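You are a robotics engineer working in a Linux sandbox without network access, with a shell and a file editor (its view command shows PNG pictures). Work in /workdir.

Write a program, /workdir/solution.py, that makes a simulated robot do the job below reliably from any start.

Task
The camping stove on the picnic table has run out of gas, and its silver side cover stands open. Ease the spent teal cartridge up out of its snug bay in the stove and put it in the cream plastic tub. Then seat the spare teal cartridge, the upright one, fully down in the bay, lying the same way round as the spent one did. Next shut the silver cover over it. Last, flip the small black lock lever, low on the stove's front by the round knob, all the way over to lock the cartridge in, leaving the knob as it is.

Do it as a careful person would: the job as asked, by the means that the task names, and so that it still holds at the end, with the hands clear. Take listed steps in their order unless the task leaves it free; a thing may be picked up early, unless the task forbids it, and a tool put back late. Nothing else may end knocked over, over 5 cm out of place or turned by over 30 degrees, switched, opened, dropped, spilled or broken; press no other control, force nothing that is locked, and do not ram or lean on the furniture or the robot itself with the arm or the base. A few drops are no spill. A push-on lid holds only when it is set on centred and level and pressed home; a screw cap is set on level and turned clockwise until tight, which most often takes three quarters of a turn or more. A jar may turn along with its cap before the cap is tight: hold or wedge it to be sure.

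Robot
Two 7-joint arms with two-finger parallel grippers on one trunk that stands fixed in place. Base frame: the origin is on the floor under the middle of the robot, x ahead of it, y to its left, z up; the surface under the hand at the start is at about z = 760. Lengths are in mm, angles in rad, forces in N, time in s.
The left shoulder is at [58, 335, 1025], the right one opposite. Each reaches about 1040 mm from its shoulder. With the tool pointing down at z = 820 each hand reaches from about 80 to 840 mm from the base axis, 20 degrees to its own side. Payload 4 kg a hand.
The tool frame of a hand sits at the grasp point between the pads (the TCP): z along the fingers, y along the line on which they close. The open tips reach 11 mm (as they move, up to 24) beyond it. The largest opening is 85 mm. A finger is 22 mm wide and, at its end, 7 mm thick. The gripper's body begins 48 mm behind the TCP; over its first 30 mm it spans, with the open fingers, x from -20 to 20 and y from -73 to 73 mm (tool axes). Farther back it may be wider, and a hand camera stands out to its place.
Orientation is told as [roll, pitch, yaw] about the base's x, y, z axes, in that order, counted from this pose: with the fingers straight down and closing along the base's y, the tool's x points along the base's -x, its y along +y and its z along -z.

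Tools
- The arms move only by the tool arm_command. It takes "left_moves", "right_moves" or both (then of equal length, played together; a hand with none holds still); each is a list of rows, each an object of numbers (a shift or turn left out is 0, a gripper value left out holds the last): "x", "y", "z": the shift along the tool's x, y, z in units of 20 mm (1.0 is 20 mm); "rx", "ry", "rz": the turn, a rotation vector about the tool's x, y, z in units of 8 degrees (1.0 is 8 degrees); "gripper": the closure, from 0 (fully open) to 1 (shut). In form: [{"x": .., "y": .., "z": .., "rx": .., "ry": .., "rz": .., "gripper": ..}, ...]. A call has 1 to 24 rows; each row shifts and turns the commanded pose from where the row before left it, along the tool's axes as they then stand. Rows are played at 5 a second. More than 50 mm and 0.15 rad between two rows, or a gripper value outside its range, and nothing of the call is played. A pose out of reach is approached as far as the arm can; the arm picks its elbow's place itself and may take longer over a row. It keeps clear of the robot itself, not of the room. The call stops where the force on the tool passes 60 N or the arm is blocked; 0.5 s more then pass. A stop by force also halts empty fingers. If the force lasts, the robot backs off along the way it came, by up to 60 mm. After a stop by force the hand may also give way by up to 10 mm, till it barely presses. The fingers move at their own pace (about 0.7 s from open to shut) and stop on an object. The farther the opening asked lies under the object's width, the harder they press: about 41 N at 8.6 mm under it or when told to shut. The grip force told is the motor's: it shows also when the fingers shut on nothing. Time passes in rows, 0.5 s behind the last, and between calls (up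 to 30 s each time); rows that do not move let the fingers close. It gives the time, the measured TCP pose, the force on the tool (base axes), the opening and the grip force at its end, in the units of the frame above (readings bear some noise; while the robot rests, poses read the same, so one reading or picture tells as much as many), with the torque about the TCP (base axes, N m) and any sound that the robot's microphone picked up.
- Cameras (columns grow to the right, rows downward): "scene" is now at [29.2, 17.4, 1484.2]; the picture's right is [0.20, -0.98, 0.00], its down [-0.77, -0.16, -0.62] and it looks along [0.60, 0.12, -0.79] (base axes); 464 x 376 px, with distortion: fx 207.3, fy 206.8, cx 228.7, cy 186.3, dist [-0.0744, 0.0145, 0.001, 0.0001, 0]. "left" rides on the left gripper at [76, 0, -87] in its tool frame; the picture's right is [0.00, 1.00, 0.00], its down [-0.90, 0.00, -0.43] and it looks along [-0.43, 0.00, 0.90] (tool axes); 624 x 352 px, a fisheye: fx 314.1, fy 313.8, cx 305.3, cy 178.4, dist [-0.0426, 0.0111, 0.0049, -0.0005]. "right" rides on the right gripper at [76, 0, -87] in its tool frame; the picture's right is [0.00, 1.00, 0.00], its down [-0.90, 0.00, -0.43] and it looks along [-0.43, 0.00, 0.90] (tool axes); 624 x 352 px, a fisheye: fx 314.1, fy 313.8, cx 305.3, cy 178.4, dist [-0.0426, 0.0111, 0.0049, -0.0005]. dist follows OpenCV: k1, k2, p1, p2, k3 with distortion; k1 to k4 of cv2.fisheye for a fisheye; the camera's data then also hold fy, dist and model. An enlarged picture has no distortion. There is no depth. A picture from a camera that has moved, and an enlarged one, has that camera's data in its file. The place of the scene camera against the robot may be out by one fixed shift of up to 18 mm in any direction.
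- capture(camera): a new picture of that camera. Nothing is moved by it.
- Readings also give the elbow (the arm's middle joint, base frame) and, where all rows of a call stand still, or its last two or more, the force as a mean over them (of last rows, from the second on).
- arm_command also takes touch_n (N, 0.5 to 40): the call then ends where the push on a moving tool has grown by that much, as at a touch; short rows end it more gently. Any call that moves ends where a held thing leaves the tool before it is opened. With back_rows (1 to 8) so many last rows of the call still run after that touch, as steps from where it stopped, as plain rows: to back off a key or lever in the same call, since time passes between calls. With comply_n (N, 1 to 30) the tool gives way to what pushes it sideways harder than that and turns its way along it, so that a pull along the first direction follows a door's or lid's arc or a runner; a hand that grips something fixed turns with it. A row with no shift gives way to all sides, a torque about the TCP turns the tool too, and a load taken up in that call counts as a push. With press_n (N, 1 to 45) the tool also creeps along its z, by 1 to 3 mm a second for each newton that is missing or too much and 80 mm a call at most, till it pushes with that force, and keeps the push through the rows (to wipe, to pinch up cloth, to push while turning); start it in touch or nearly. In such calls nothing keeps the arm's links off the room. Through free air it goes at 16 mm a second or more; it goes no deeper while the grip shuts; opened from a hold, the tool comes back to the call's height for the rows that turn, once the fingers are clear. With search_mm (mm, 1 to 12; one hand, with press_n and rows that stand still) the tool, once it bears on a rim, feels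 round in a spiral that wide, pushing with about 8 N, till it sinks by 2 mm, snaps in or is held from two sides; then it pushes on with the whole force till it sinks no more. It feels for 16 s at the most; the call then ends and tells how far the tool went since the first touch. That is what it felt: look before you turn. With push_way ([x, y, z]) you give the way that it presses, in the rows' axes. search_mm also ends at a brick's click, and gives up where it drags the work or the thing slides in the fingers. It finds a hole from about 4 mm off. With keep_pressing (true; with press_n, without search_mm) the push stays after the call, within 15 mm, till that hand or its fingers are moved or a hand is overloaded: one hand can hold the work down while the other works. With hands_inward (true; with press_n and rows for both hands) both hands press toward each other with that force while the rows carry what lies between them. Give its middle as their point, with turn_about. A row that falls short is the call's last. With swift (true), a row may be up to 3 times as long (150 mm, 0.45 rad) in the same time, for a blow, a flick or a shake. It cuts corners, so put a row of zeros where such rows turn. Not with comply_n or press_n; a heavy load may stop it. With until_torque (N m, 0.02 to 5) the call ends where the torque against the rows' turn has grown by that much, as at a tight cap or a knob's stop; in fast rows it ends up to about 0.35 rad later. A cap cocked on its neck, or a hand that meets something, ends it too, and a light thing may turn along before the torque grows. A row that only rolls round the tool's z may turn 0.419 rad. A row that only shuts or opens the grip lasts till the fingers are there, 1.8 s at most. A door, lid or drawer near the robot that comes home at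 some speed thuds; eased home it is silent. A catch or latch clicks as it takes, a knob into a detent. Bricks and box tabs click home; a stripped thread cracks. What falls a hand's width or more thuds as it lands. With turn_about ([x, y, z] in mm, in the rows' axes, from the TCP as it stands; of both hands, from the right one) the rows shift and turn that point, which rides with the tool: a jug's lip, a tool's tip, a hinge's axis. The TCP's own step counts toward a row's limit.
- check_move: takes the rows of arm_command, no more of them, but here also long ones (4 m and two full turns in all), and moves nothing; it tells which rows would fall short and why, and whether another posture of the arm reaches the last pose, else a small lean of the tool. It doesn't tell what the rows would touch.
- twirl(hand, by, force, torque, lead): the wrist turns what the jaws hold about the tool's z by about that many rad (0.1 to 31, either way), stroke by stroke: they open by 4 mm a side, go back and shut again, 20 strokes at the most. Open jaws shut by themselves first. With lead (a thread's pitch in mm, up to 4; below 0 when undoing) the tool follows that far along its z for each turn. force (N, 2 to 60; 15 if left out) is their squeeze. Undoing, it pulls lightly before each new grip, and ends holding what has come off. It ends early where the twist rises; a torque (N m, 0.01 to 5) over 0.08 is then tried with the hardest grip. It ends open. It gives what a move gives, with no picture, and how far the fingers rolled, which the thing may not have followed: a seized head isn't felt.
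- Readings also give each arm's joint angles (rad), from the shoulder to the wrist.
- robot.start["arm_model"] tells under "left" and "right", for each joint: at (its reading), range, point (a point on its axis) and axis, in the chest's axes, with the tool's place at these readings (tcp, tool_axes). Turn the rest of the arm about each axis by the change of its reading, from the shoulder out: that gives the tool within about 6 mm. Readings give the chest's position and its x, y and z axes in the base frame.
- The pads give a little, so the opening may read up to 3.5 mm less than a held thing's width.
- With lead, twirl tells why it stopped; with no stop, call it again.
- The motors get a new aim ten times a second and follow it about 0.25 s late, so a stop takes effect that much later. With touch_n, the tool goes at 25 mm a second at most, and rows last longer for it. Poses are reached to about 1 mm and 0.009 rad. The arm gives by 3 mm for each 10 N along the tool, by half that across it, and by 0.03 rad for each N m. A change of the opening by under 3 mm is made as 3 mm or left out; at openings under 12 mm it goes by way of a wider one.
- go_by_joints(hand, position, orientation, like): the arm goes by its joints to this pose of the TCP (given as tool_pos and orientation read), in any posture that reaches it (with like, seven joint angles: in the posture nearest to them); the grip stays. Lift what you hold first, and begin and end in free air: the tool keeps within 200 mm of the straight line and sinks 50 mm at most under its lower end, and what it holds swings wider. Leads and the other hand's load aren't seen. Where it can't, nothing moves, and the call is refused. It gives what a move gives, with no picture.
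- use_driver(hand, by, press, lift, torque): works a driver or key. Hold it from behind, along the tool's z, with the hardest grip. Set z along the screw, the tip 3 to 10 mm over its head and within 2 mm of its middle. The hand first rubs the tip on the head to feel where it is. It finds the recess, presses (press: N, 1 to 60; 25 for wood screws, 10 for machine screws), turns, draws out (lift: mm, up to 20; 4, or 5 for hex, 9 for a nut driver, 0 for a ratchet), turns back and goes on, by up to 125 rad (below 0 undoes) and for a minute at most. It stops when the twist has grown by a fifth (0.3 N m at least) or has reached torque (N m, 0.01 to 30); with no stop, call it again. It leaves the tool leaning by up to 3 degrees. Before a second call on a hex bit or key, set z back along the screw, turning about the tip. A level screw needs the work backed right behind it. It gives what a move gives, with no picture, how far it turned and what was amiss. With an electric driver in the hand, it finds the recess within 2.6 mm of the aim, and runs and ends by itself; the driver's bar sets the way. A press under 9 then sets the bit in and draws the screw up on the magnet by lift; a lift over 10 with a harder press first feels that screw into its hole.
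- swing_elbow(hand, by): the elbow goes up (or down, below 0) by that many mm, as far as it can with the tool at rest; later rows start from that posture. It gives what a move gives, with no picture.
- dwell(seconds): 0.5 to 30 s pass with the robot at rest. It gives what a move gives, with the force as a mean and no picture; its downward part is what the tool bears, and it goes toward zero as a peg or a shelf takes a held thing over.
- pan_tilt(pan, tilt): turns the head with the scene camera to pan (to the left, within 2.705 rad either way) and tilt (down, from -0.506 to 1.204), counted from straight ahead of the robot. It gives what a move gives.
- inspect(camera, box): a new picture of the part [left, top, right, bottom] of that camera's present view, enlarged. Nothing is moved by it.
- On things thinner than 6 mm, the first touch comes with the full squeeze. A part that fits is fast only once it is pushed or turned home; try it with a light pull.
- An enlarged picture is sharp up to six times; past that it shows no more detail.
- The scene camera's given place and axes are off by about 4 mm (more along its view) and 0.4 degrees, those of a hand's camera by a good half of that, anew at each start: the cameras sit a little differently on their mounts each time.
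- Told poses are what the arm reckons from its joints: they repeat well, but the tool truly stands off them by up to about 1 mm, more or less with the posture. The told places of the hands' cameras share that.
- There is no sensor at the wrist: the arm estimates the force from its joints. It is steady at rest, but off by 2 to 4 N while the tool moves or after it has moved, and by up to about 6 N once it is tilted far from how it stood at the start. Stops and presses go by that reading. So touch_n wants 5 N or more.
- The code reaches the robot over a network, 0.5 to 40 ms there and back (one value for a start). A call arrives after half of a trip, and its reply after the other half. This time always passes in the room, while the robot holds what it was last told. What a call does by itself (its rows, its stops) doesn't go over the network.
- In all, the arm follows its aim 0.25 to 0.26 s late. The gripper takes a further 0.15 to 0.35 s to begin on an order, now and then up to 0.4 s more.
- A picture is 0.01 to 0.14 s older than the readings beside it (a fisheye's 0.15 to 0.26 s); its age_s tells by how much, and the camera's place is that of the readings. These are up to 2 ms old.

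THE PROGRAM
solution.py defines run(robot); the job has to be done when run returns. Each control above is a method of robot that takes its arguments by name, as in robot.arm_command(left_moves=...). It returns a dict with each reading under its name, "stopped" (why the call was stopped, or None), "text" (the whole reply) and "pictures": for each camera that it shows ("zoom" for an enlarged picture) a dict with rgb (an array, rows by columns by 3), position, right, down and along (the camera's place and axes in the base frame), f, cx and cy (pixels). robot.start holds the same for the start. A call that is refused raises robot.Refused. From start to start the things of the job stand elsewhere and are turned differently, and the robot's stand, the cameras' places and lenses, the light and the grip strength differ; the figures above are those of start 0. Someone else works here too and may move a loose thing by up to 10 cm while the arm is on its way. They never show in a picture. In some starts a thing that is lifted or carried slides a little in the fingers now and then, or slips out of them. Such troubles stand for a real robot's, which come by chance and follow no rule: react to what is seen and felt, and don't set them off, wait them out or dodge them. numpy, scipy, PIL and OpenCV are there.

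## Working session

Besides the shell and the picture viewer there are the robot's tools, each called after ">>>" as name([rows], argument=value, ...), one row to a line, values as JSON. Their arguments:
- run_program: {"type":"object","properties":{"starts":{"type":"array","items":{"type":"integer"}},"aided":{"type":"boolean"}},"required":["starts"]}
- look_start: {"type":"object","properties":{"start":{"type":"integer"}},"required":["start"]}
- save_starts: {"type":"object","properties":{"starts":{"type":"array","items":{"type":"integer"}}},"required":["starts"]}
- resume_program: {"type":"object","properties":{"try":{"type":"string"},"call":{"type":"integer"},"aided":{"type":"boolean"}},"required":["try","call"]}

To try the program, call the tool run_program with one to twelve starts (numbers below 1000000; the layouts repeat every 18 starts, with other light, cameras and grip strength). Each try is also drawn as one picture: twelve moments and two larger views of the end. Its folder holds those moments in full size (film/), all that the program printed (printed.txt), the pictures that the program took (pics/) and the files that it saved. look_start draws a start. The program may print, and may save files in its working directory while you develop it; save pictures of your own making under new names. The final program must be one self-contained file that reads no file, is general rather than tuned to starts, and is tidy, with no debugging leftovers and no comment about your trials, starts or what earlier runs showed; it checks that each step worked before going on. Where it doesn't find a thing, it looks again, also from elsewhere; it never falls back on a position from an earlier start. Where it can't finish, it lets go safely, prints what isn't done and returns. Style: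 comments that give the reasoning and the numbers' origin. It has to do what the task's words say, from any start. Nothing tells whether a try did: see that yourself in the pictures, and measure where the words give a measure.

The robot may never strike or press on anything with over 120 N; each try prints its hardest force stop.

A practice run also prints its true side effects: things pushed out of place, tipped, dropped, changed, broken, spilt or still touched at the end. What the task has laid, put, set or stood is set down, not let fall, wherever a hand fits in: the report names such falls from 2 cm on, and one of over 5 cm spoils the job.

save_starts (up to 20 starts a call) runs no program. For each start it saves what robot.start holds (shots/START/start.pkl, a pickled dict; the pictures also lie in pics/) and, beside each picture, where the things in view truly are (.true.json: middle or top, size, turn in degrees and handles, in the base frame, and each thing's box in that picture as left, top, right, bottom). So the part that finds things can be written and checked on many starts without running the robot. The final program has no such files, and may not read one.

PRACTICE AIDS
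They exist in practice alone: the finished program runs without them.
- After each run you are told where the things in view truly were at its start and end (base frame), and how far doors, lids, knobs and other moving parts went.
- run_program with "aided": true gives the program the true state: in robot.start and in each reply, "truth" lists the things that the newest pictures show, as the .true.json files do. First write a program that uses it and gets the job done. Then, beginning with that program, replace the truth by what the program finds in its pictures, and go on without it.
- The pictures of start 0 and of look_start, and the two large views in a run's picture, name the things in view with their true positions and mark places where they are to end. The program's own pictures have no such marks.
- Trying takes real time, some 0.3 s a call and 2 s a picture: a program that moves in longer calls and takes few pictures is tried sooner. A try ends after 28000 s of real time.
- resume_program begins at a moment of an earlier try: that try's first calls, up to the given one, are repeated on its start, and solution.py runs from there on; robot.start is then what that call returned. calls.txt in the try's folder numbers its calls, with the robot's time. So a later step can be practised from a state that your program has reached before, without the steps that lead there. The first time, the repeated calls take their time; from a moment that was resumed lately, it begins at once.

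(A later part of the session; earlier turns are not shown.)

```bash
cd /workdir && ls && wc -l src/* && cat build.sh && cat src/a_base.py src/b_kin.py
```

```text
build.sh
calib.py
cam.py
lg.sh
lib0.py
mont.py
obs.py
pics
proto1.py
proto2.py
proto3.py
proto4.py
proto5.py
rect.py
runs
shots
solution.py
src
start0
summ.py
t_cal.py
t_find.py
t_ho.py
t_kin.py
t_reach.py
v
   57 src/a_base.py
  133 src/b_kin.py
  183 src/c_arm.py
  138 src/d_view.py
  237 src/e_find.py
  582 src/f_job.py
   48 src/z_log.py
 1378 total
#!/bin/bash
# build.sh [dev]: dev keeps note() lines and adds the logger
cd /workdir
python3 - "$1" <<'P'
import sys,re
s='\n\n\n'.join(open(f'src/{n}.py').read().strip('\n') for n in ('a_base','b_kin','c_arm','d_view','e_find','f_job'))+'\n'
if sys.argv[1]=='dev': s+=open('src/z_log.py').read()
else: s=''.join(l for l in s.splitlines(True) if not l.lstrip().startswith('note('))
open('solution.py','w').write(s); compile(s,'solution.py','exec')
P
"""Swap the gas cartridge of the camping stove, shut its cover and lock it."""
import math

import cv2
import numpy as np
from scipy import ndimage
from scipy.optimize import least_squares
from scipy.sparse.csgraph import dijkstra
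from scipy.spatial.transform import Rotation

# ---------------------------------------------------------------------------
# Geometry helpers. A rotation is a matrix whose columns are the frame's axes.
# ---------------------------------------------------------------------------
UP = np.array([0.0, 0.0, 1.0])
DOWNWARD = np.diag([-1.0, 1.0, -1.0])  # the tool at roll = pitch = yaw = 0
FACING = np.diag([1.0, -1.0, -1.0])    # turned half round, so that its camera faces the robot
TABLE_Z = 760.0                        # from the robot's description


class Setback(Exception):
    """A step did not work out; the text says why."""


def turn(axis, degrees):
    return Rotation.from_euler(axis, degrees, degrees=True).as_matrix()


def turn_about(axis, degrees):
    return Rotation.from_rotvec(np.radians(degrees) * unit(axis)).as_matrix()


def unit(v):
    v = np.asarray(v, float)
    return v / np.linalg.norm(v, axis=-1, keepdims=True)


def heading(degrees):
    return np.array([math.cos(math.radians(degrees)), math.sin(math.radians(degrees)), 0.0])


def tool_frame(x, z):
    """The tool's axes with its fingers along z and its camera on the side of x."""
    z = unit(z)
    y = unit(np.cross(z, x))
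    return np.column_stack([np.cross(y, z), y, z])


def tip_reach(gap):
    """How far the tips stand beyond the TCP at this opening.

    The fingers swing on links: 57 mm ones, 40.6 degrees off the tool's axis
    when open, give the stated 11 mm open and 24 mm shut.
    """
    spread = math.sin(math.radians(40.6)) - (85.0 - gap) / 2 / 57.0
    return 11.0 + 57.0 * (math.sqrt(1 - spread ** 2) - math.cos(math.radians(40.6)))


# ---------------------------------------------------------------------------
# Postures and clearance. The robot keeps clear of itself but not of the room,
# so every long move is first tried on a model of the arm made of balls.
# ---------------------------------------------------------------------------
# Balls (x, y, z, radius; tool frame) round the hand: the open fingers and the
# body as described, the hand camera, and the wide housing behind it.
HAND_BALLS = np.array([
    [0, 45, 2, 13], [0, -45, 2, 13], [0, 52, -25, 15], [0, -52, -25, 15],
    [0, 52, -60, 22], [0, -52, -60, 22], [0, 0, -66, 22], [0, 0, -112, 40],
    [82, 0, -97, 24], [56, 25, -155, 27], [56, -25, -155, 27],
    [0, 0, -165, 46], [0, 0, -215, 46], [0, 0, -265, 48], [0, 0, -310, 55]], float)
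LINK_RADIUS = 55.0  # upper arm and forearm, with their joint housings


class Chain:
    """One arm's kinematics. All methods work on many postures at once."""

    def __init__(self, start, side):
        model = start["arm_model"][side]
        chest, chest_axes = np.array(start["chest position"]), np.array(start["chest axes"])
        self.read_at = np.array(model["at"])
        self.low, self.high = np.array(model["range"]).T
        self.points = chest + np.array(model["point"] + [model["tcp"]]) @ chest_axes
        self.axes = unit(np.array(model["axis"]) @ chest_axes)
        self.tool = Rotation.from_matrix((np.array(model["tool_axes"]) @ chest_axes).T).as_matrix()
        # With all joints at zero the arm stands straight up, its axes in turn along z and y.
        points, axes, tool = (a[0] for a in self.forward(np.zeros((1, 7))))
        self.signs = np.sign([axes[i, 1 if i % 2 else 2] for i in range(7)])
        self.shoulder = np.append(points[0, :2], points[1, 2])
        self.upper, self.fore, self.hand = np.diff(points[[1, 3, 5, 7], 2])
        self.tool_at_zero = tool

    def forward(self, q):
        """A point on each joint's axis and the TCP, the joints' axes, the tool's axes."""
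        spin = np.tile(np.eye(3), (len(q), 1, 1))
        points, axes = [np.tile(self.points[0], (len(q), 1))], []
        for i in range(7):
            axes.append(spin @ self.axes[i])
            spin = spin @ Rotation.from_rotvec(np.outer(q[:, i] - self.read_at[i], self.axes[i])).as_matrix()
            points.append(points[-1] + spin @ (self.points[i + 1] - self.points[i]))
        return np.stack(points, 1), np.stack(axes, 1), spin @ self.tool

    def solve(self, q, position, axes):
        """The postures nearest to q that reach a pose, and which of them got there."""
        for _ in range(6):
            points, joint_axes, tool = self.forward(q)
            twist = Rotation.from_matrix(axes @ tool.transpose(0, 2, 1)).as_rotvec()
            error = np.hstack([(position - points[:, 7]) / self.hand, twist])
            swing = np.cross(joint_axes, points[:, 7:] - points[:, :7]) / self.hand
            jacobian = np.concatenate([swing, joint_axes], 2)
            square = jacobian.transpose(0, 2, 1) @ jacobian + 1e-3 * np.eye(6)
            q = q + np.clip((jacobian @ np.linalg.solve(square, error[..., None]))[..., 0], -0.3, 0.3)
        return q, np.linalg.norm(error, axis=1) < 0.005

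    def postures(self, position, axes):
        """Rough postures for a pose: the elbow swung to either side, the wrist bent either way."""
        to_wrist = position - self.hand * axes[:, 2] - self.shoulder
        span = np.linalg.norm(to_wrist)
        along = (span ** 2 + self.upper ** 2 - self.fore ** 2) / (2 * span)
        if abs(along) >= self.upper:
            return np.zeros((0, 7))
        line = to_wrist / span
        side = unit(np.cross(UP, line))
        found = []
        for swing in np.radians(np.arange(-75, 76, 15)):
            out = math.cos(swing) * np.cross(line, side) + math.sin(swing) * side
            to_elbow = along * line + math.sqrt(self.upper ** 2 - along ** 2) * out
            for bend in (1, -1):
                frame, q = np.eye(3), []
                for link, way in ((to_elbow, 1), (to_wrist - to_elbow, 1), (axes[:, 2], bend)):
                    x, y, z = frame.T @ link
                    q += [math.atan2(way * y, way * x), way * math.atan2(math.hypot(x, y), z)]
                    frame = frame @ Rotation.from_euler("ZY", q[-2:]).as_matrix()
                roll = frame.T @ axes @ self.tool_at_zero.T
                found.append(q + [math.atan2(roll[1, 0], roll[0, 0])])
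        return np.array(found) * self.signs

    def slack(self, q):
        """How far (rad) each posture is from a joint's limit or a stretched elbow."""
        return np.minimum(np.minimum(q - self.low, self.high - q).min(1), q[:, 3] - 0.15)

    def balls(self, q, load):
        """Centres (postures x balls x 3) and radii of balls round the arm and its load."""
        points, _, tool = self.forward(q)
        on_tool = np.vstack([HAND_BALLS, load])
        centres = [points[:, 7:] + on_tool[:, :3] @ tool.transpose(0, 2, 1)]
        for first, last, shares in ((1, 3, (0.6, 0.8)), (3, 5, (0.0, 0.2, 0.4, 0.6, 0.8))):
            centres += [(points[:, first] * (1 - s) + points[:, last] * s)[:, None] for s in shares]
        return np.concatenate(centres, 1), np.append(on_tool[:, 3], [LINK_RADIUS] * 7)


class Post:
    """An upright cylinder that is to be kept clear of."""

    def __init__(self, centre, radius, top):
        self.centre, self.radius, self.top = np.array(centre[:2], float), radius, top

    def distance(self, points):
        out = np.linalg.norm(points[..., :2] - self.centre, axis=-1) - self.radius
        return outside_by(np.stack([out, points[..., 2] - self.top], -1))


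class Block:
    """A box that is to be kept clear of, from low to high in a frame of its own."""

    def __init__(self, low, high, origin=np.zeros(3), axes=np.eye(3)):
        self.low, self.high, self.origin, self.axes = np.array(low), np.array(high), origin, axes

    def distance(self, points):
        local = (points - self.origin) @ self.axes
        return outside_by(np.maximum(self.low - local, local - self.high))


class Balls:
    """A can or the other arm, as something to keep clear of."""

    def __init__(self, centres, radii):
        self.centres, self.radii = centres, radii

    def distance(self, points):
        return (np.linalg.norm(points[..., None, :] - self.centres, axis=-1) - self.radii).min(-1)

    def hide(self, points, eye):
        """Which of these points lie behind the balls, as seen from eye."""
        rays = unit(points - eye)[:, None]
        return (np.linalg.norm(np.cross(rays, self.centres - eye), axis=-1) < self.radii).any(-1)


def outside_by(excess):
    """Signed distance to a solid, from how far a point is beyond each of its faces."""
    return np.linalg.norm(np.maximum(excess, 0), axis=-1) + np.minimum(excess.max(-1), 0)
```

```bash
cd /workdir && cat src/c_arm.py src/d_view.py
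```

```text
# ---------------------------------------------------------------------------
# One arm: straight moves by rows, long moves by joints.
# ---------------------------------------------------------------------------
NO_LOAD = np.zeros((0, 4))
EMPTY_GAP = 55.0  # fingers closer than this have no cartridge between them
LOST = "left the tool"  # how the robot tells that a thing has gone from between the fingers


class Arm:
    def __init__(self, robot, side):
        self.robot, self.side = robot, side
        self.chain = Chain(robot.start, side)
        self.held = None  # the can in the hand, in the tool's frame
        self.take(robot.start)
        self.aim = self.position, self.axes

    def take(self, reply):
        """Keep this arm's readings from a reply."""
        def read(name):
            return np.array(reply[f"{self.side}_{name}"], float)
        self.position = read("tool_pos")
        self.axes = Rotation.from_euler("xyz", read("orientation")).as_matrix() @ DOWNWARD
        self.joints, self.force, self.gap = read("joint angles"), read("wrist_force"), float(read("finger_gap"))
        self.stopped, self.text = reply["stopped"], reply["text"]
        if self.stopped:
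            self.aim = self.position, self.axes  # the robot resets its commanded pose too
        if self.held is not None and (self.gap < EMPTY_GAP or LOST in self.text):
            self.held = None
            raise Setback(f"the cartridge slipped out of the {self.side} hand")

    def command(self, rows, **options):
        self.take(self.robot.arm_command(**{f"{self.side}_moves": rows}, **options))

    def follow(self, poses, speed=200.0, touch=None):
        """Go straight from pose to pose at this speed (mm/s), or till a touch of so many N."""
        (position, axes), rows = self.aim, []
        for goal, goal_axes in poses:
            twist = Rotation.from_matrix(axes.T @ goal_axes).as_rotvec()
            # Five rows a second, each under the limit of 0.15 rad.
            count = max(1, math.ceil(max(np.linalg.norm(goal - position) * 5 / speed,
                                         np.linalg.norm(twist) / 0.12)))
            for _ in range(count):
                values = np.append(axes.T @ (goal - position) / 20, np.degrees(twist) / 8) / count
                rows.append(dict(zip(("x", "y", "z", "rx", "ry", "rz"), values.tolist())))
                axes = axes @ Rotation.from_rotvec(twist / count).as_matrix()
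            position = goal
        # Rows count from the commanded pose, not from the measured one.
        self.aim = position, axes
        for first in range(0, len(rows), 24):
            self.command(rows[first:first + 24], **({"touch_n": touch} if touch else {}))
            if self.stopped and LOST in self.stopped:  # the fingers only brushed something
                return self.follow(poses[-1:], speed, touch)
            if self.stopped and touch:
                return
            if self.stopped:
                raise Setback(f"the {self.side} arm was stopped: {self.stopped}")
        # In contact the arm gives 3 mm per 10 N, so 18 mm at the force limit.
        if np.linalg.norm(self.position - position) > 18:
            self.aim = self.position, self.axes
            raise Setback(f"the {self.side} arm fell short")

    def move(self, position, axes=None, **options):
        self.follow([(position, self.aim[1] if axes is None else axes)], **options)

    def shift(self, by, **options):
        self.move(self.aim[0] + by, **options)

    def set_gap(self, gap):
        self.command([{"gripper": float(np.clip(1 - gap / 85, 0, 1))}])

    def carried(self):
        """The can in the hand, in the base frame."""
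        return self.held.carried(self.position, self.axes)

    def body(self, shift=np.zeros(3)):
        """This arm as an obstacle for the other one."""
        centres, radii = self.chain.balls(self.joints[None], NO_LOAD)
        return Balls(centres[0] + shift, radii)

    def room(self, q, obstacles, load):
        """How far (mm) each ball is from the nearest obstacle in each posture, and the balls' radii."""
        centres, radii = self.chain.balls(q, load)
        return np.min([o.distance(centres) for o in obstacles], 0) - radii, radii

    def clearance(self, q, obstacles):
        return self.room(q, obstacles, NO_LOAD if self.held is None else self.held.balls())[0].min(1)

    def rate(self, poses, obstacles):
        """Postures for the first of a row of poses, with marks for how well they serve all."""
        q = self.chain.postures(*poses[0])
        if not len(q):
            return q, np.zeros(0)
        first, good = self.chain.solve(q, *poses[0])
        q, slack, room = first, np.inf, np.inf
        for pose in poses:
            q, reached = self.chain.solve(q, *pose)
            good &= reached
            slack = np.minimum(slack, self.chain.slack(q))
            gaps, radii = self.room(q, obstacles, NO_LOAD)
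            room = np.minimum(room, (gaps / radii).min(1))
        good &= (slack > 0.1) & (room > 0)
        # Half a radian to the limits is plenty, and so is a ball's own radius of room:
        # fingers have to come near things, elbows do not. Beyond that, short ways win.
        marks = (np.minimum(slack / 0.5, 1) + np.minimum(room, 1)
                 - 0.1 * np.linalg.norm(first - self.joints, axis=1))
        return first[good], marks[good]

    def route(self, goal, obstacles):
        """Postures that lead to the goal with 25 mm of room, or as much as both ends have."""
        ends = np.array([self.joints, goal])
        wanted = min(25.0, self.clearance(ends, obstacles).min() - 3)
        # Detours may pass through postures scattered round the direct way.
        scatter = np.random.default_rng(0).normal(0, 0.3, (1200, 7))
        vias = np.linspace(*ends, len(scatter)) + scatter
        vias = vias[(self.chain.slack(vias) > 0.15) & (self.clearance(vias, obstacles) > wanted + 15)]
        nodes = np.vstack([ends, vias[::len(vias) // 150 + 1]])
        lengths = np.linalg.norm(nodes[:, None] - nodes, axis=2) + 0.2
        # Only the legs of the shortest way are tested; blocked ones are struck out.
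        for _ in range(400):
            before = dijkstra(lengths, indices=0, return_predecessors=True)[1]
            if before[1] < 0:
                break
            way = [1]
            while way[0] != 0:
                way.insert(0, before[way[0]])
            blocked = [(a, b) for a, b in zip(way, way[1:])
                       if self.clearance(np.linspace(nodes[a], nodes[b], 30), obstacles).min() < wanted]
            if not blocked:
                return nodes[way[1:]]
            for a, b in blocked:
                lengths[a, b] = lengths[b, a] = 0
        return None

    def legs(self, start, end):
        """Split a swing so that no leg strays further from its chord than go_by_joints allows."""
        path = self.chain.forward(np.linspace(start, end, 15))[0][:, 7]
        strays = np.linalg.norm(path - np.linspace(path[0], path[-1], 15), axis=1).max()
        if strays < 120 and path[:, 2].min() > min(path[0, 2], path[-1, 2]) - 30:
            return [end]
        middle = (start + end) / 2
        return self.legs(start, middle) + self.legs(middle, end)

    def swing(self, corners):
        """Go by joints from posture to posture."""
        for corner in corners:
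            for posture in self.legs(self.joints, corner):
                points, _, tool = self.chain.forward(posture[None])
                self.take(self.robot.go_by_joints(
                    hand=self.side, position=points[0, 7].tolist(), like=posture.tolist(),
                    orientation=Rotation.from_matrix(tool[0] @ DOWNWARD).as_euler("xyz").tolist()))
                self.aim = self.position, self.axes
                if self.stopped:
                    raise Setback(f"the {self.side} arm was stopped: {self.stopped}")

    def choices(self, options, obstacles):
        """The best few ways to take one of the options, each as its key and its first posture.

        options maps a key to a row of poses that the arm is to go through next.
        """
        rated = []
        for key, poses in options.items():
            postures, marks = self.rate(poses, obstacles)
            rated += [(marks[i], key, postures[i]) for i in np.argsort(-marks)[:max(3, 8 // len(options))]]
        return [entry[1:] for entry in sorted(rated, key=lambda entry: -entry[0])[:15]]

    def travel(self, options, obstacles, on_the_way=()):
        """Go to the first pose of the best option, and give that option's key.

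        on_the_way are further obstacles, which the options' poses may touch.
        """
        for key, q in self.choices(options, obstacles):
            corners = self.route(q, [*obstacles, *on_the_way])
            if corners is None:
                continue
            try:
                self.swing(corners)
            except self.robot.Refused:  # the robot would come too near itself
                continue
            return key
        raise Setback(f"the {self.side} arm finds no free way")

    def is_at(self, position, axes):
        return np.linalg.norm(self.position - position) < 10 and np.abs(self.axes - axes).max() < 0.05
# ---------------------------------------------------------------------------
# Pictures, and fitting outlines to them. An outline is an array (pieces x 2 x 3)
# of short straight pieces of a thing's edges. Seen from the camera, each piece
# has the brighter (or the more teal) side on its left.
# ---------------------------------------------------------------------------
class View:
    def __init__(self, picture):
        self.axes = np.array([picture[name] for name in ("right", "down", "along")], float)
        self.eye = np.array(picture["position"], float)
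        self.focal = np.array([picture["f"], picture.get("fy", picture["f"])])
        self.middle = np.array([picture["cx"], picture["cy"]])
        self.fisheye = picture.get("model") == "fisheye"
        self.dist = np.array(picture.get("dist", np.zeros(5)), float)
        red, green, blue = cv2.split(cv2.GaussianBlur(np.asarray(picture["rgb"], np.float32), (0, 0), 0.7))
        self.size = np.array(red.shape[::-1])
        # The channels are scaled so that a plain edge is a step of about 1.
        grey = (red + green + blue) / 3
        self.light = grey / np.percentile(grey, 60) / 0.4
        self.teal = (np.minimum(green, blue) - red) / 25
        self.red = (red - np.maximum(green, blue)) / 40
        self.brass = (np.minimum(red, green) - blue) / 50

    def bend(self, flat):
        """The lens: ideal picture coordinates to distorted ones."""
        r = np.linalg.norm(flat, axis=-1, keepdims=True) + 1e-9
        if self.fisheye:
            angle = np.arctan(r)
            return flat * angle / r * np.polyval([*self.dist[::-1], 1], angle ** 2)
        # The tangential terms move no pixel by more than half of one.
        return flat * np.polyval([self.dist[1], self.dist[0], 1], r ** 2)

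    def project(self, points):
        local = (points - self.eye) @ self.axes.T
        return self.bend(local[..., :2] / np.maximum(local[..., 2:], 1e-3)) * self.focal + self.middle

    def on_level(self, pixels, z):
        """The points at height z that these pixels show."""
        flat = wanted = (pixels - self.middle) / self.focal
        for _ in range(30):
            flat = flat + wanted - self.bend(flat)
        rays = np.concatenate([flat, np.ones_like(flat[..., :1])], -1) @ self.axes
        return self.eye + rays * (z - self.eye[2]) / np.minimum(rays[..., 2:], -1e-3)

    def sample(self, channel, pixels):
        """A channel's values at these pixels; not a number outside the picture."""
        return ndimage.map_coordinates(getattr(self, channel), np.moveaxis(pixels, -1, 0)[::-1],
                                       order=1, cval=np.nan)

    def at(self, channel, points):
        return np.nan_to_num(self.sample(channel, self.project(points)))

    def blobs(self, channel):
        """The pixels of each patch where a colour channel is over 1, with gaps such as print closed."""
        mask = (getattr(self, channel) > 1).astype(np.uint8)
        size = 2 * round(self.focal[0] / 250) + 1
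        count, labels = cv2.connectedComponents(cv2.morphologyEx(mask, cv2.MORPH_CLOSE, np.ones((size, size))))
        return [np.argwhere(labels == k)[:, ::-1].astype(float) for k in range(1, count)]

    def edges(self, outline):
        """For each piece: its pixel, the way to its left side, and the pixels to a mm there."""
        ends = self.project(outline)
        along = unit(ends[..., 1, :] - ends[..., 0, :] + 1e-9)
        scale = self.focal[0] / np.linalg.norm(outline[..., 0, :] - self.eye, axis=-1, keepdims=True)
        return ends.mean(-2), along[..., ::-1] * [1, -1], scale

    def support(self, channel, outline, width):
        """How well the picture bears an outline out, from -1 to 1, judged width mm to both sides."""
        pixels, left, scale = self.edges(outline)
        step = left * np.maximum(width * scale, 1.2)
        contrast = self.sample(channel, pixels + step) - self.sample(channel, pixels - step)
        return np.clip(np.nan_to_num(contrast), -1, 1).mean(-1)

    def snap(self, channel, outline, reach):
        """Each piece's steepest edge within reach mm: its pixel, its direction and a weight."""
        pixels, left, scale = self.edges(outline)
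        offsets = np.maximum(reach * scale, 2.0) * np.linspace(-1, 1, 41)
        line = pixels[:, None] + offsets[..., None] * left[:, None]
        rise = np.nan_to_num(self.sample(channel, line + left[:, None]) - self.sample(channel, line - left[:, None]))
        # Of two like edges the nearer one is meant.
        best = (rise * (1 - 0.4 * np.linspace(-1, 1, 41) ** 2)).argmax(1)
        rows = np.arange(len(best))
        return line[rows, best], left, np.clip(2 * rise[rows, best], 0, 1) * (best % 40 > 0)


def refine(outline_of, guess, spread, views, channel, reaches):
    """The parameters near a guess whose outline lies best on the pictures' edges.

    outline_of(parameters, view) is the outline; spread is how far each parameter
    may well be off. Hidden pieces snap to wrong edges, hence the robust loss.
    """
    guess = best = np.array(guess, float)
    for reach in reaches:
        found = [view.snap(channel, outline_of(best, view), reach) for view in views]

        def misses(parameters):
            parts = [(parameters - guess) / spread * 0.5]
            for view, (pixels, left, weight) in zip(views, found):
                model, _, scale = view.edges(outline_of(parameters, view))
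                parts.append(weight * ((model - pixels) * left).sum(1) / scale[:, 0])
            return np.concatenate(parts)

        best = least_squares(misses, best, loss="cauchy", f_scale=reach / 4, x_scale=spread, max_nfev=12).x
    return best


def pieces(corners, spacing):
    """The outline that runs through these corners, cut up into pieces of about that length."""
    corners = np.array(corners, float)
    points = np.vstack([np.linspace(a, b, max(1, round(np.linalg.norm(b - a) / spacing)), endpoint=False)
                        for a, b in zip(corners, corners[1:])] + [corners[-1]])
    return np.stack([points[:-1], points[1:]], 1)


def polygon(centre, radius, sides):
    """The corners of a level regular polygon, counter-clockwise; radius is that of its sides."""
    angles = (np.arange(sides + 1) + 0.5) * 360 / sides
    return [centre + radius / math.cos(math.pi / sides) * heading(a) for a in angles]


def barrel(base, axis, length, radii, eye, hollow=False):
    """The outline of a cylinder's or cone's side as seen from eye.

    With hollow, the far half of its top rim counts instead of the near one.
    """
    ahead = (eye - base) @ axis
    out = eye - base - ahead * axis
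    cone_at_eye = radii[0] + (radii[1] - radii[0]) * ahead / length
    edge = math.acos(np.clip(cone_at_eye / np.linalg.norm(out), -0.95, 0.95))
    out = unit(out)
    shares, ones = np.linspace(0, 1, 16, endpoint=False), np.ones(16)
    top_sweep = 2 * math.pi - 2 * edge if hollow else -2 * edge
    angles = np.concatenate([edge * (2 * shares - 1), edge * ones, edge + top_sweep * shares, -edge * ones, [-edge]])
    heights = np.concatenate([0 * ones, shares, ones, 1 - shares, [0]])[:, None]
    points = (base + heights * length * axis + (radii[0] + (radii[1] - radii[0]) * heights)
              * (np.outer(np.cos(angles), out) + np.outer(np.sin(angles), np.cross(axis, out))))
    return np.stack([points[:-1], points[1:]], 1)
```

```bash
cd /workdir && cat src/e_find.py
```

```text
# ---------------------------------------------------------------------------
# The things. Their sizes (mm) are measured from pictures and by touch.
# ---------------------------------------------------------------------------
CAN_RADIUS, CAN_LENGTH = 33.0, 182.0
LABEL = (17.5, 143.6)  # the teal label's ends, from the can's base
BALANCE = 88.0         # its centre of mass, from the base
NOZZLE = 188.0         # the middle of the brass nozzle, from the base

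TUB_RADII, TUB_HEIGHT, TUB_FLOOR = (74.0, 84.0), 125.0, 764.0
POT_RADIUS, POT_LID_Z = 91.0, 912.0

# The stove's frame: the origin is on the floor under the middle of the bay,
# x runs along the bay from the knob to the clamp, y points to the burner.
BAY_FLOOR, WALL_TOP, BAY_HALF_WIDTH = 776.0, 816.5, 38.0
SEATED_Z = BAY_FLOOR + CAN_RADIUS
FRONT_LIP, BACK_LIP = -105.0, 99.0  # the tab and the clamp overhang the bay's ends
BURNER = np.array([-22.0, 160.3, 0.0])
HINGE = np.array([-12.0, -44.0, 818.0])  # on the cover's axis, level with its handle
COVER_TOP = np.array([-12.0, 22.0, 851.4])  # on the shut cover, toward its free edge
LEVER_END = np.array([-175.0, 40.0, 792.3])  # on the lever's end when it is down at its stop

# The part of the table that the arms can work on, with some to spare.
WORK_LOW, WORK_HIGH = np.array([220.0, -450.0]), np.array([950.0, 800.0])


def within_reach(points):
    return np.all((points[..., :2] > WORK_LOW) & (points[..., :2] < WORK_HIGH), -1)


def grid(low, high, step):
    """Points on the floor, step apart."""
    x, y = np.meshgrid(*(np.arange(a, b + 1, step) for a, b in zip(low[:2], high[:2])))
    return np.column_stack([x.ravel(), y.ravel(), np.zeros(x.size)])


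def bright_ring(outer, inner, z, sides):
    return np.vstack([pieces(polygon(z * UP, outer, sides), 20), pieces(polygon(z * UP, inner, sides)[::-1], 20)])


def bright_top(x0, x1, y0, y1, z, spacing):
    return pieces([(x0, y0, z), (x1, y0, z), (x1, y1, z), (x0, y1, z), (x0, y0, z)], spacing)


# What is bright on the dark stove: the burner's ring and its eight-sided wind
# shield; the tab, the clamp, the bay's left wall and the foot of the open cover.
BURNER_EDGES = BURNER + np.vstack([bright_ring(33.3, 26.6, 839, 16), bright_ring(70, 64.2, 846, 8)])
BAY_EDGES = np.vstack([
    bright_top(-118, FRONT_LIP, -20, 20, 836, 6), bright_top(BACK_LIP, 117, -8.6, 8.6, 846, 6),
    pieces([(-100, 38, 816), (100, 38, 816)], 16), pieces([(100, 41.6, 816), (-100, 41.6, 816)], 16),
    pieces([(100, -46.7, 817), (-100, -46.7, 817)], 12)])
ALL_EDGES = np.vstack([BURNER_EDGES, BAY_EDGES])


class Stove:
    def __init__(self, x, y, yaw):
        self.pose = np.array([x, y, yaw], float)
        self.origin, self.axes = np.array([x, y, 0.0]), turn("z", yaw)
        self.back, self.left = self.axes[:, 0], self.axes[:, 1]

    def at(self, *point):
        """A point of the stove's frame in the base frame."""
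        return self.origin + self.axes @ np.ravel(point)

    def local(self, point):
        return (point - self.origin) @ self.axes

    def outline(self, edges=ALL_EDGES):
        return self.origin + edges @ self.axes.T

    def obstacles(self):
        """Deck, valve housing with the knob, back wall, open cover and burner."""
        blocks = (([-154, -45, 700], [126, 285, 810]), ([-182, -45, 700], [-105, 45, 851]),
                  ([99, -42, 700], [126, 42, 847]), ([-115, -118, 700], [125, -74, 888]))
        return [Block(low, high, self.origin, self.axes) for low, high in blocks] + [Post(self.at(BURNER), 100, 856)]


class Can:
    """A cartridge: the middle of its base, and its axis toward the nozzle."""

    def __init__(self, base, axis):
        self.base, self.axis = np.array(base, float), unit(axis)
        self.middle = self.at(CAN_LENGTH / 2)
        self.upright = self.axis[2] > 0.97

    def at(self, height):
        return self.base + height * self.axis

    def moved(self, shift, spin=np.eye(3)):
        """This can, turned about its middle and shifted."""
        return Can(self.middle + shift + spin @ (self.base - self.middle), spin @ self.axis)

    def carried(self, position, axes):
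        """This can, given in a tool's frame, in the base frame."""
        return Can(position + axes @ self.base, axes @ self.axis)

    def relative(self, position, axes):
        """This can in a tool's frame."""
        return Can((self.base - position) @ axes, self.axis @ axes)

    def flipped(self):
        """The can that has its label in the same place, but its nozzle at the other end."""
        return Can(self.at(sum(LABEL)), -self.axis)

    def outline(self, view):
        return barrel(self.at(LABEL[0]), self.axis, LABEL[1] - LABEL[0], (CAN_RADIUS, CAN_RADIUS), view.eye)

    def balls(self):
        return np.array([[*self.at(height), CAN_RADIUS + 4] for height in (22, 55, 90, 125, 158)])

    def obstacle(self):
        return Balls(self.balls()[:, :3], self.balls()[:, 3])


def find_stove(view, near, radius, edges):
    """The stove that is within a radius of where it was thought to be, and its support in the picture."""
    # The burner looks much the same however the stove is turned, so it is sought first.
    shifts = grid([-radius] * 2, [radius] * 2, 5)
    marks = view.support("light", near.outline(BURNER_EDGES[::2]) + shifts[:, None, None], 3)
    burner = near.at(BURNER) + shifts[marks.argmax()]
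    guesses = [Stove(*(burner + shift - turn("z", yaw) @ BURNER)[:2], yaw)
               for yaw in near.pose[2] + np.arange(-22.5, 23, 1.5) for shift in grid([-3, -3], [3, 3], 3)]
    marks = view.support("light", np.array([guess.outline(edges) for guess in guesses]), 2)
    return fit_stove(view, guesses[marks.argmax()], edges)


def fit_stove(view, guess, edges):
    """The stove near a guess that fits the picture best by these edges, and its support."""
    stove = Stove(*refine(lambda pose, _: Stove(*pose).outline(edges), guess.pose, [5, 5, 2], [view], "light", (5, 3, 2)))
    return stove, view.support("light", stove.outline(edges), 2)


def fit_can(view, guess, shifts, turns=(), spread=0):
    """The can near a guess that fits the teal label best, and its support.

    It may be off along the directions in shifts and about those in turns. With
    spread, starts up to that many mm and degrees away are tried as well.
    """
    def placed(values):
        twist = np.radians(values[len(shifts):]) @ np.reshape(turns, (-1, 3))
        return guess.moved(values[:len(shifts)] @ np.array(shifts), Rotation.from_rotvec(twist).as_matrix())

    def support(values, width):
        return view.support("teal", placed(values).outline(view), width)

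    count = len(shifts) + len(turns)
    starts = [np.zeros(count)]
    if spread:
        scattered = np.random.default_rng(0).uniform(-spread, spread, (300, count))
        starts += sorted(scattered, key=lambda values: -support(values, 8))[:2]
    fits = [refine(lambda values, _: placed(values).outline(view), start, [10.0] * count, [view], "teal", (14, 7, 3, 2))
            for start in starts]
    best = max(fits, key=lambda values: support(values, 2))
    return placed(best), support(best, 2)


def nozzle_first(view, can):
    """The can or its flipped twin, whichever has its nozzle where the picture shows brass."""
    def brass(one):
        return view.at("brass", one.at(NOZZLE) + np.mgrid[-6:7:2, -6:7:2, -6:7:2].reshape(3, -1).T).max()

    twins = can, can.flipped()
    if max(map(brass, twins)) > 1:
        return max(twins, key=brass)
    # No brass is seen: the nozzle is at the end that faces away.
    return min(twins, key=lambda one: one.axis @ (view.eye - one.middle))


def fit_free_can(view, guess):
    across = unit(np.cross(UP, guess.axis))
    return fit_can(view, guess, np.eye(3), [across, np.cross(guess.axis, across)])


def can_of_blob(view, blob):
    """The can that explains a patch of teal, whether it stands, lies or leans, and its support."""
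    half = sum(LABEL) / 2
    foot = view.on_level(blob.mean(0), TABLE_Z + half) - half * UP
    standing = fit_can(view, Can(foot, UP), np.eye(3)[:2])
    if standing[1] > 0.75:
        return standing

    def lying(z, slope):
        points = view.on_level(blob, z)
        axis = unit(np.linalg.svd(points - points.mean(0), full_matrices=False)[2][0] + slope * UP)
        return Can(points.mean(0) - half * axis, axis)

    # Only a hand's camera is near enough to tell a can's height and slope from its outline.
    level = lying((TABLE_Z + CAN_RADIUS + SEATED_Z) / 2, 0)
    if view.fisheye:
        fits = [fit_free_can(view, guess) for guess in (level, lying(SEATED_Z + 40, 0.7), lying(SEATED_Z + 40, -0.7))]
    else:
        fits = [fit_can(view, level, np.eye(3)[:2], [UP])]
    can, support = max(fits, key=lambda fit: fit[1])
    return standing if support < standing[1] + 0.1 else (nozzle_first(view, can), support)


def teal_patches(view):
    """The patches of teal over the work area that are large enough for a part of a label."""
    patches = []
    for blob in view.blobs("teal"):
        place = view.on_level(blob.mean(0), SEATED_Z + 20)
        area = len(blob) * (np.linalg.norm(place - view.eye) / view.focal[0]) ** 2
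        if within_reach(place) and area > 500:  # a whole label shows up to 8000 mm2
            patches.append((place, blob))
    return patches


def tub_outline(foot, view):
    return barrel(np.array([foot[0], foot[1], TABLE_Z]), UP, TUB_HEIGHT, TUB_RADII, view.eye, hollow=True)


def find_tub(view, low, high):
    """Where between low and high the bright tub stands, and its support."""
    places = grid(low, high, 16)
    # Its near wall, half way up, is brighter than anything on the dark table.
    wall = places + unit((view.eye - places) * [1, 1, 0]) * TUB_RADII[0] + (TABLE_Z + TUB_HEIGHT / 2) * UP
    places = places[np.argsort(-view.at("light", wall))[:600]]
    marks = view.support("light", np.array([tub_outline(place, view) for place in places]), 12)
    fits = [refine(tub_outline, place[:2], [15, 15], [view], "light", (16, 8, 4))
            for place in places[np.argsort(-marks)[:3]]]
    supports = [view.support("light", tub_outline(fit, view), 5) for fit in fits]
    return np.append(fits[np.argmax(supports)], 0), max(supports)


def find_pot(view):
    """Where the pot stands: a grey lid with a red handle on it. None if there is none."""
    lid = pieces(polygon(POT_LID_Z * UP, POT_RADIUS, 24), 30)
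    best, best_mark = None, 0.25
    for blob in view.blobs("red"):
        handle = view.on_level(blob.mean(0), POT_LID_Z + 25)
        if within_reach(handle):
            places = grid(handle - 24, handle + 24, 6)
            marks = view.support("light", lid + places[:, None, None], 8)
            if marks.max() > best_mark:
                best, best_mark = places[marks.argmax()], marks.max()
    return best
```

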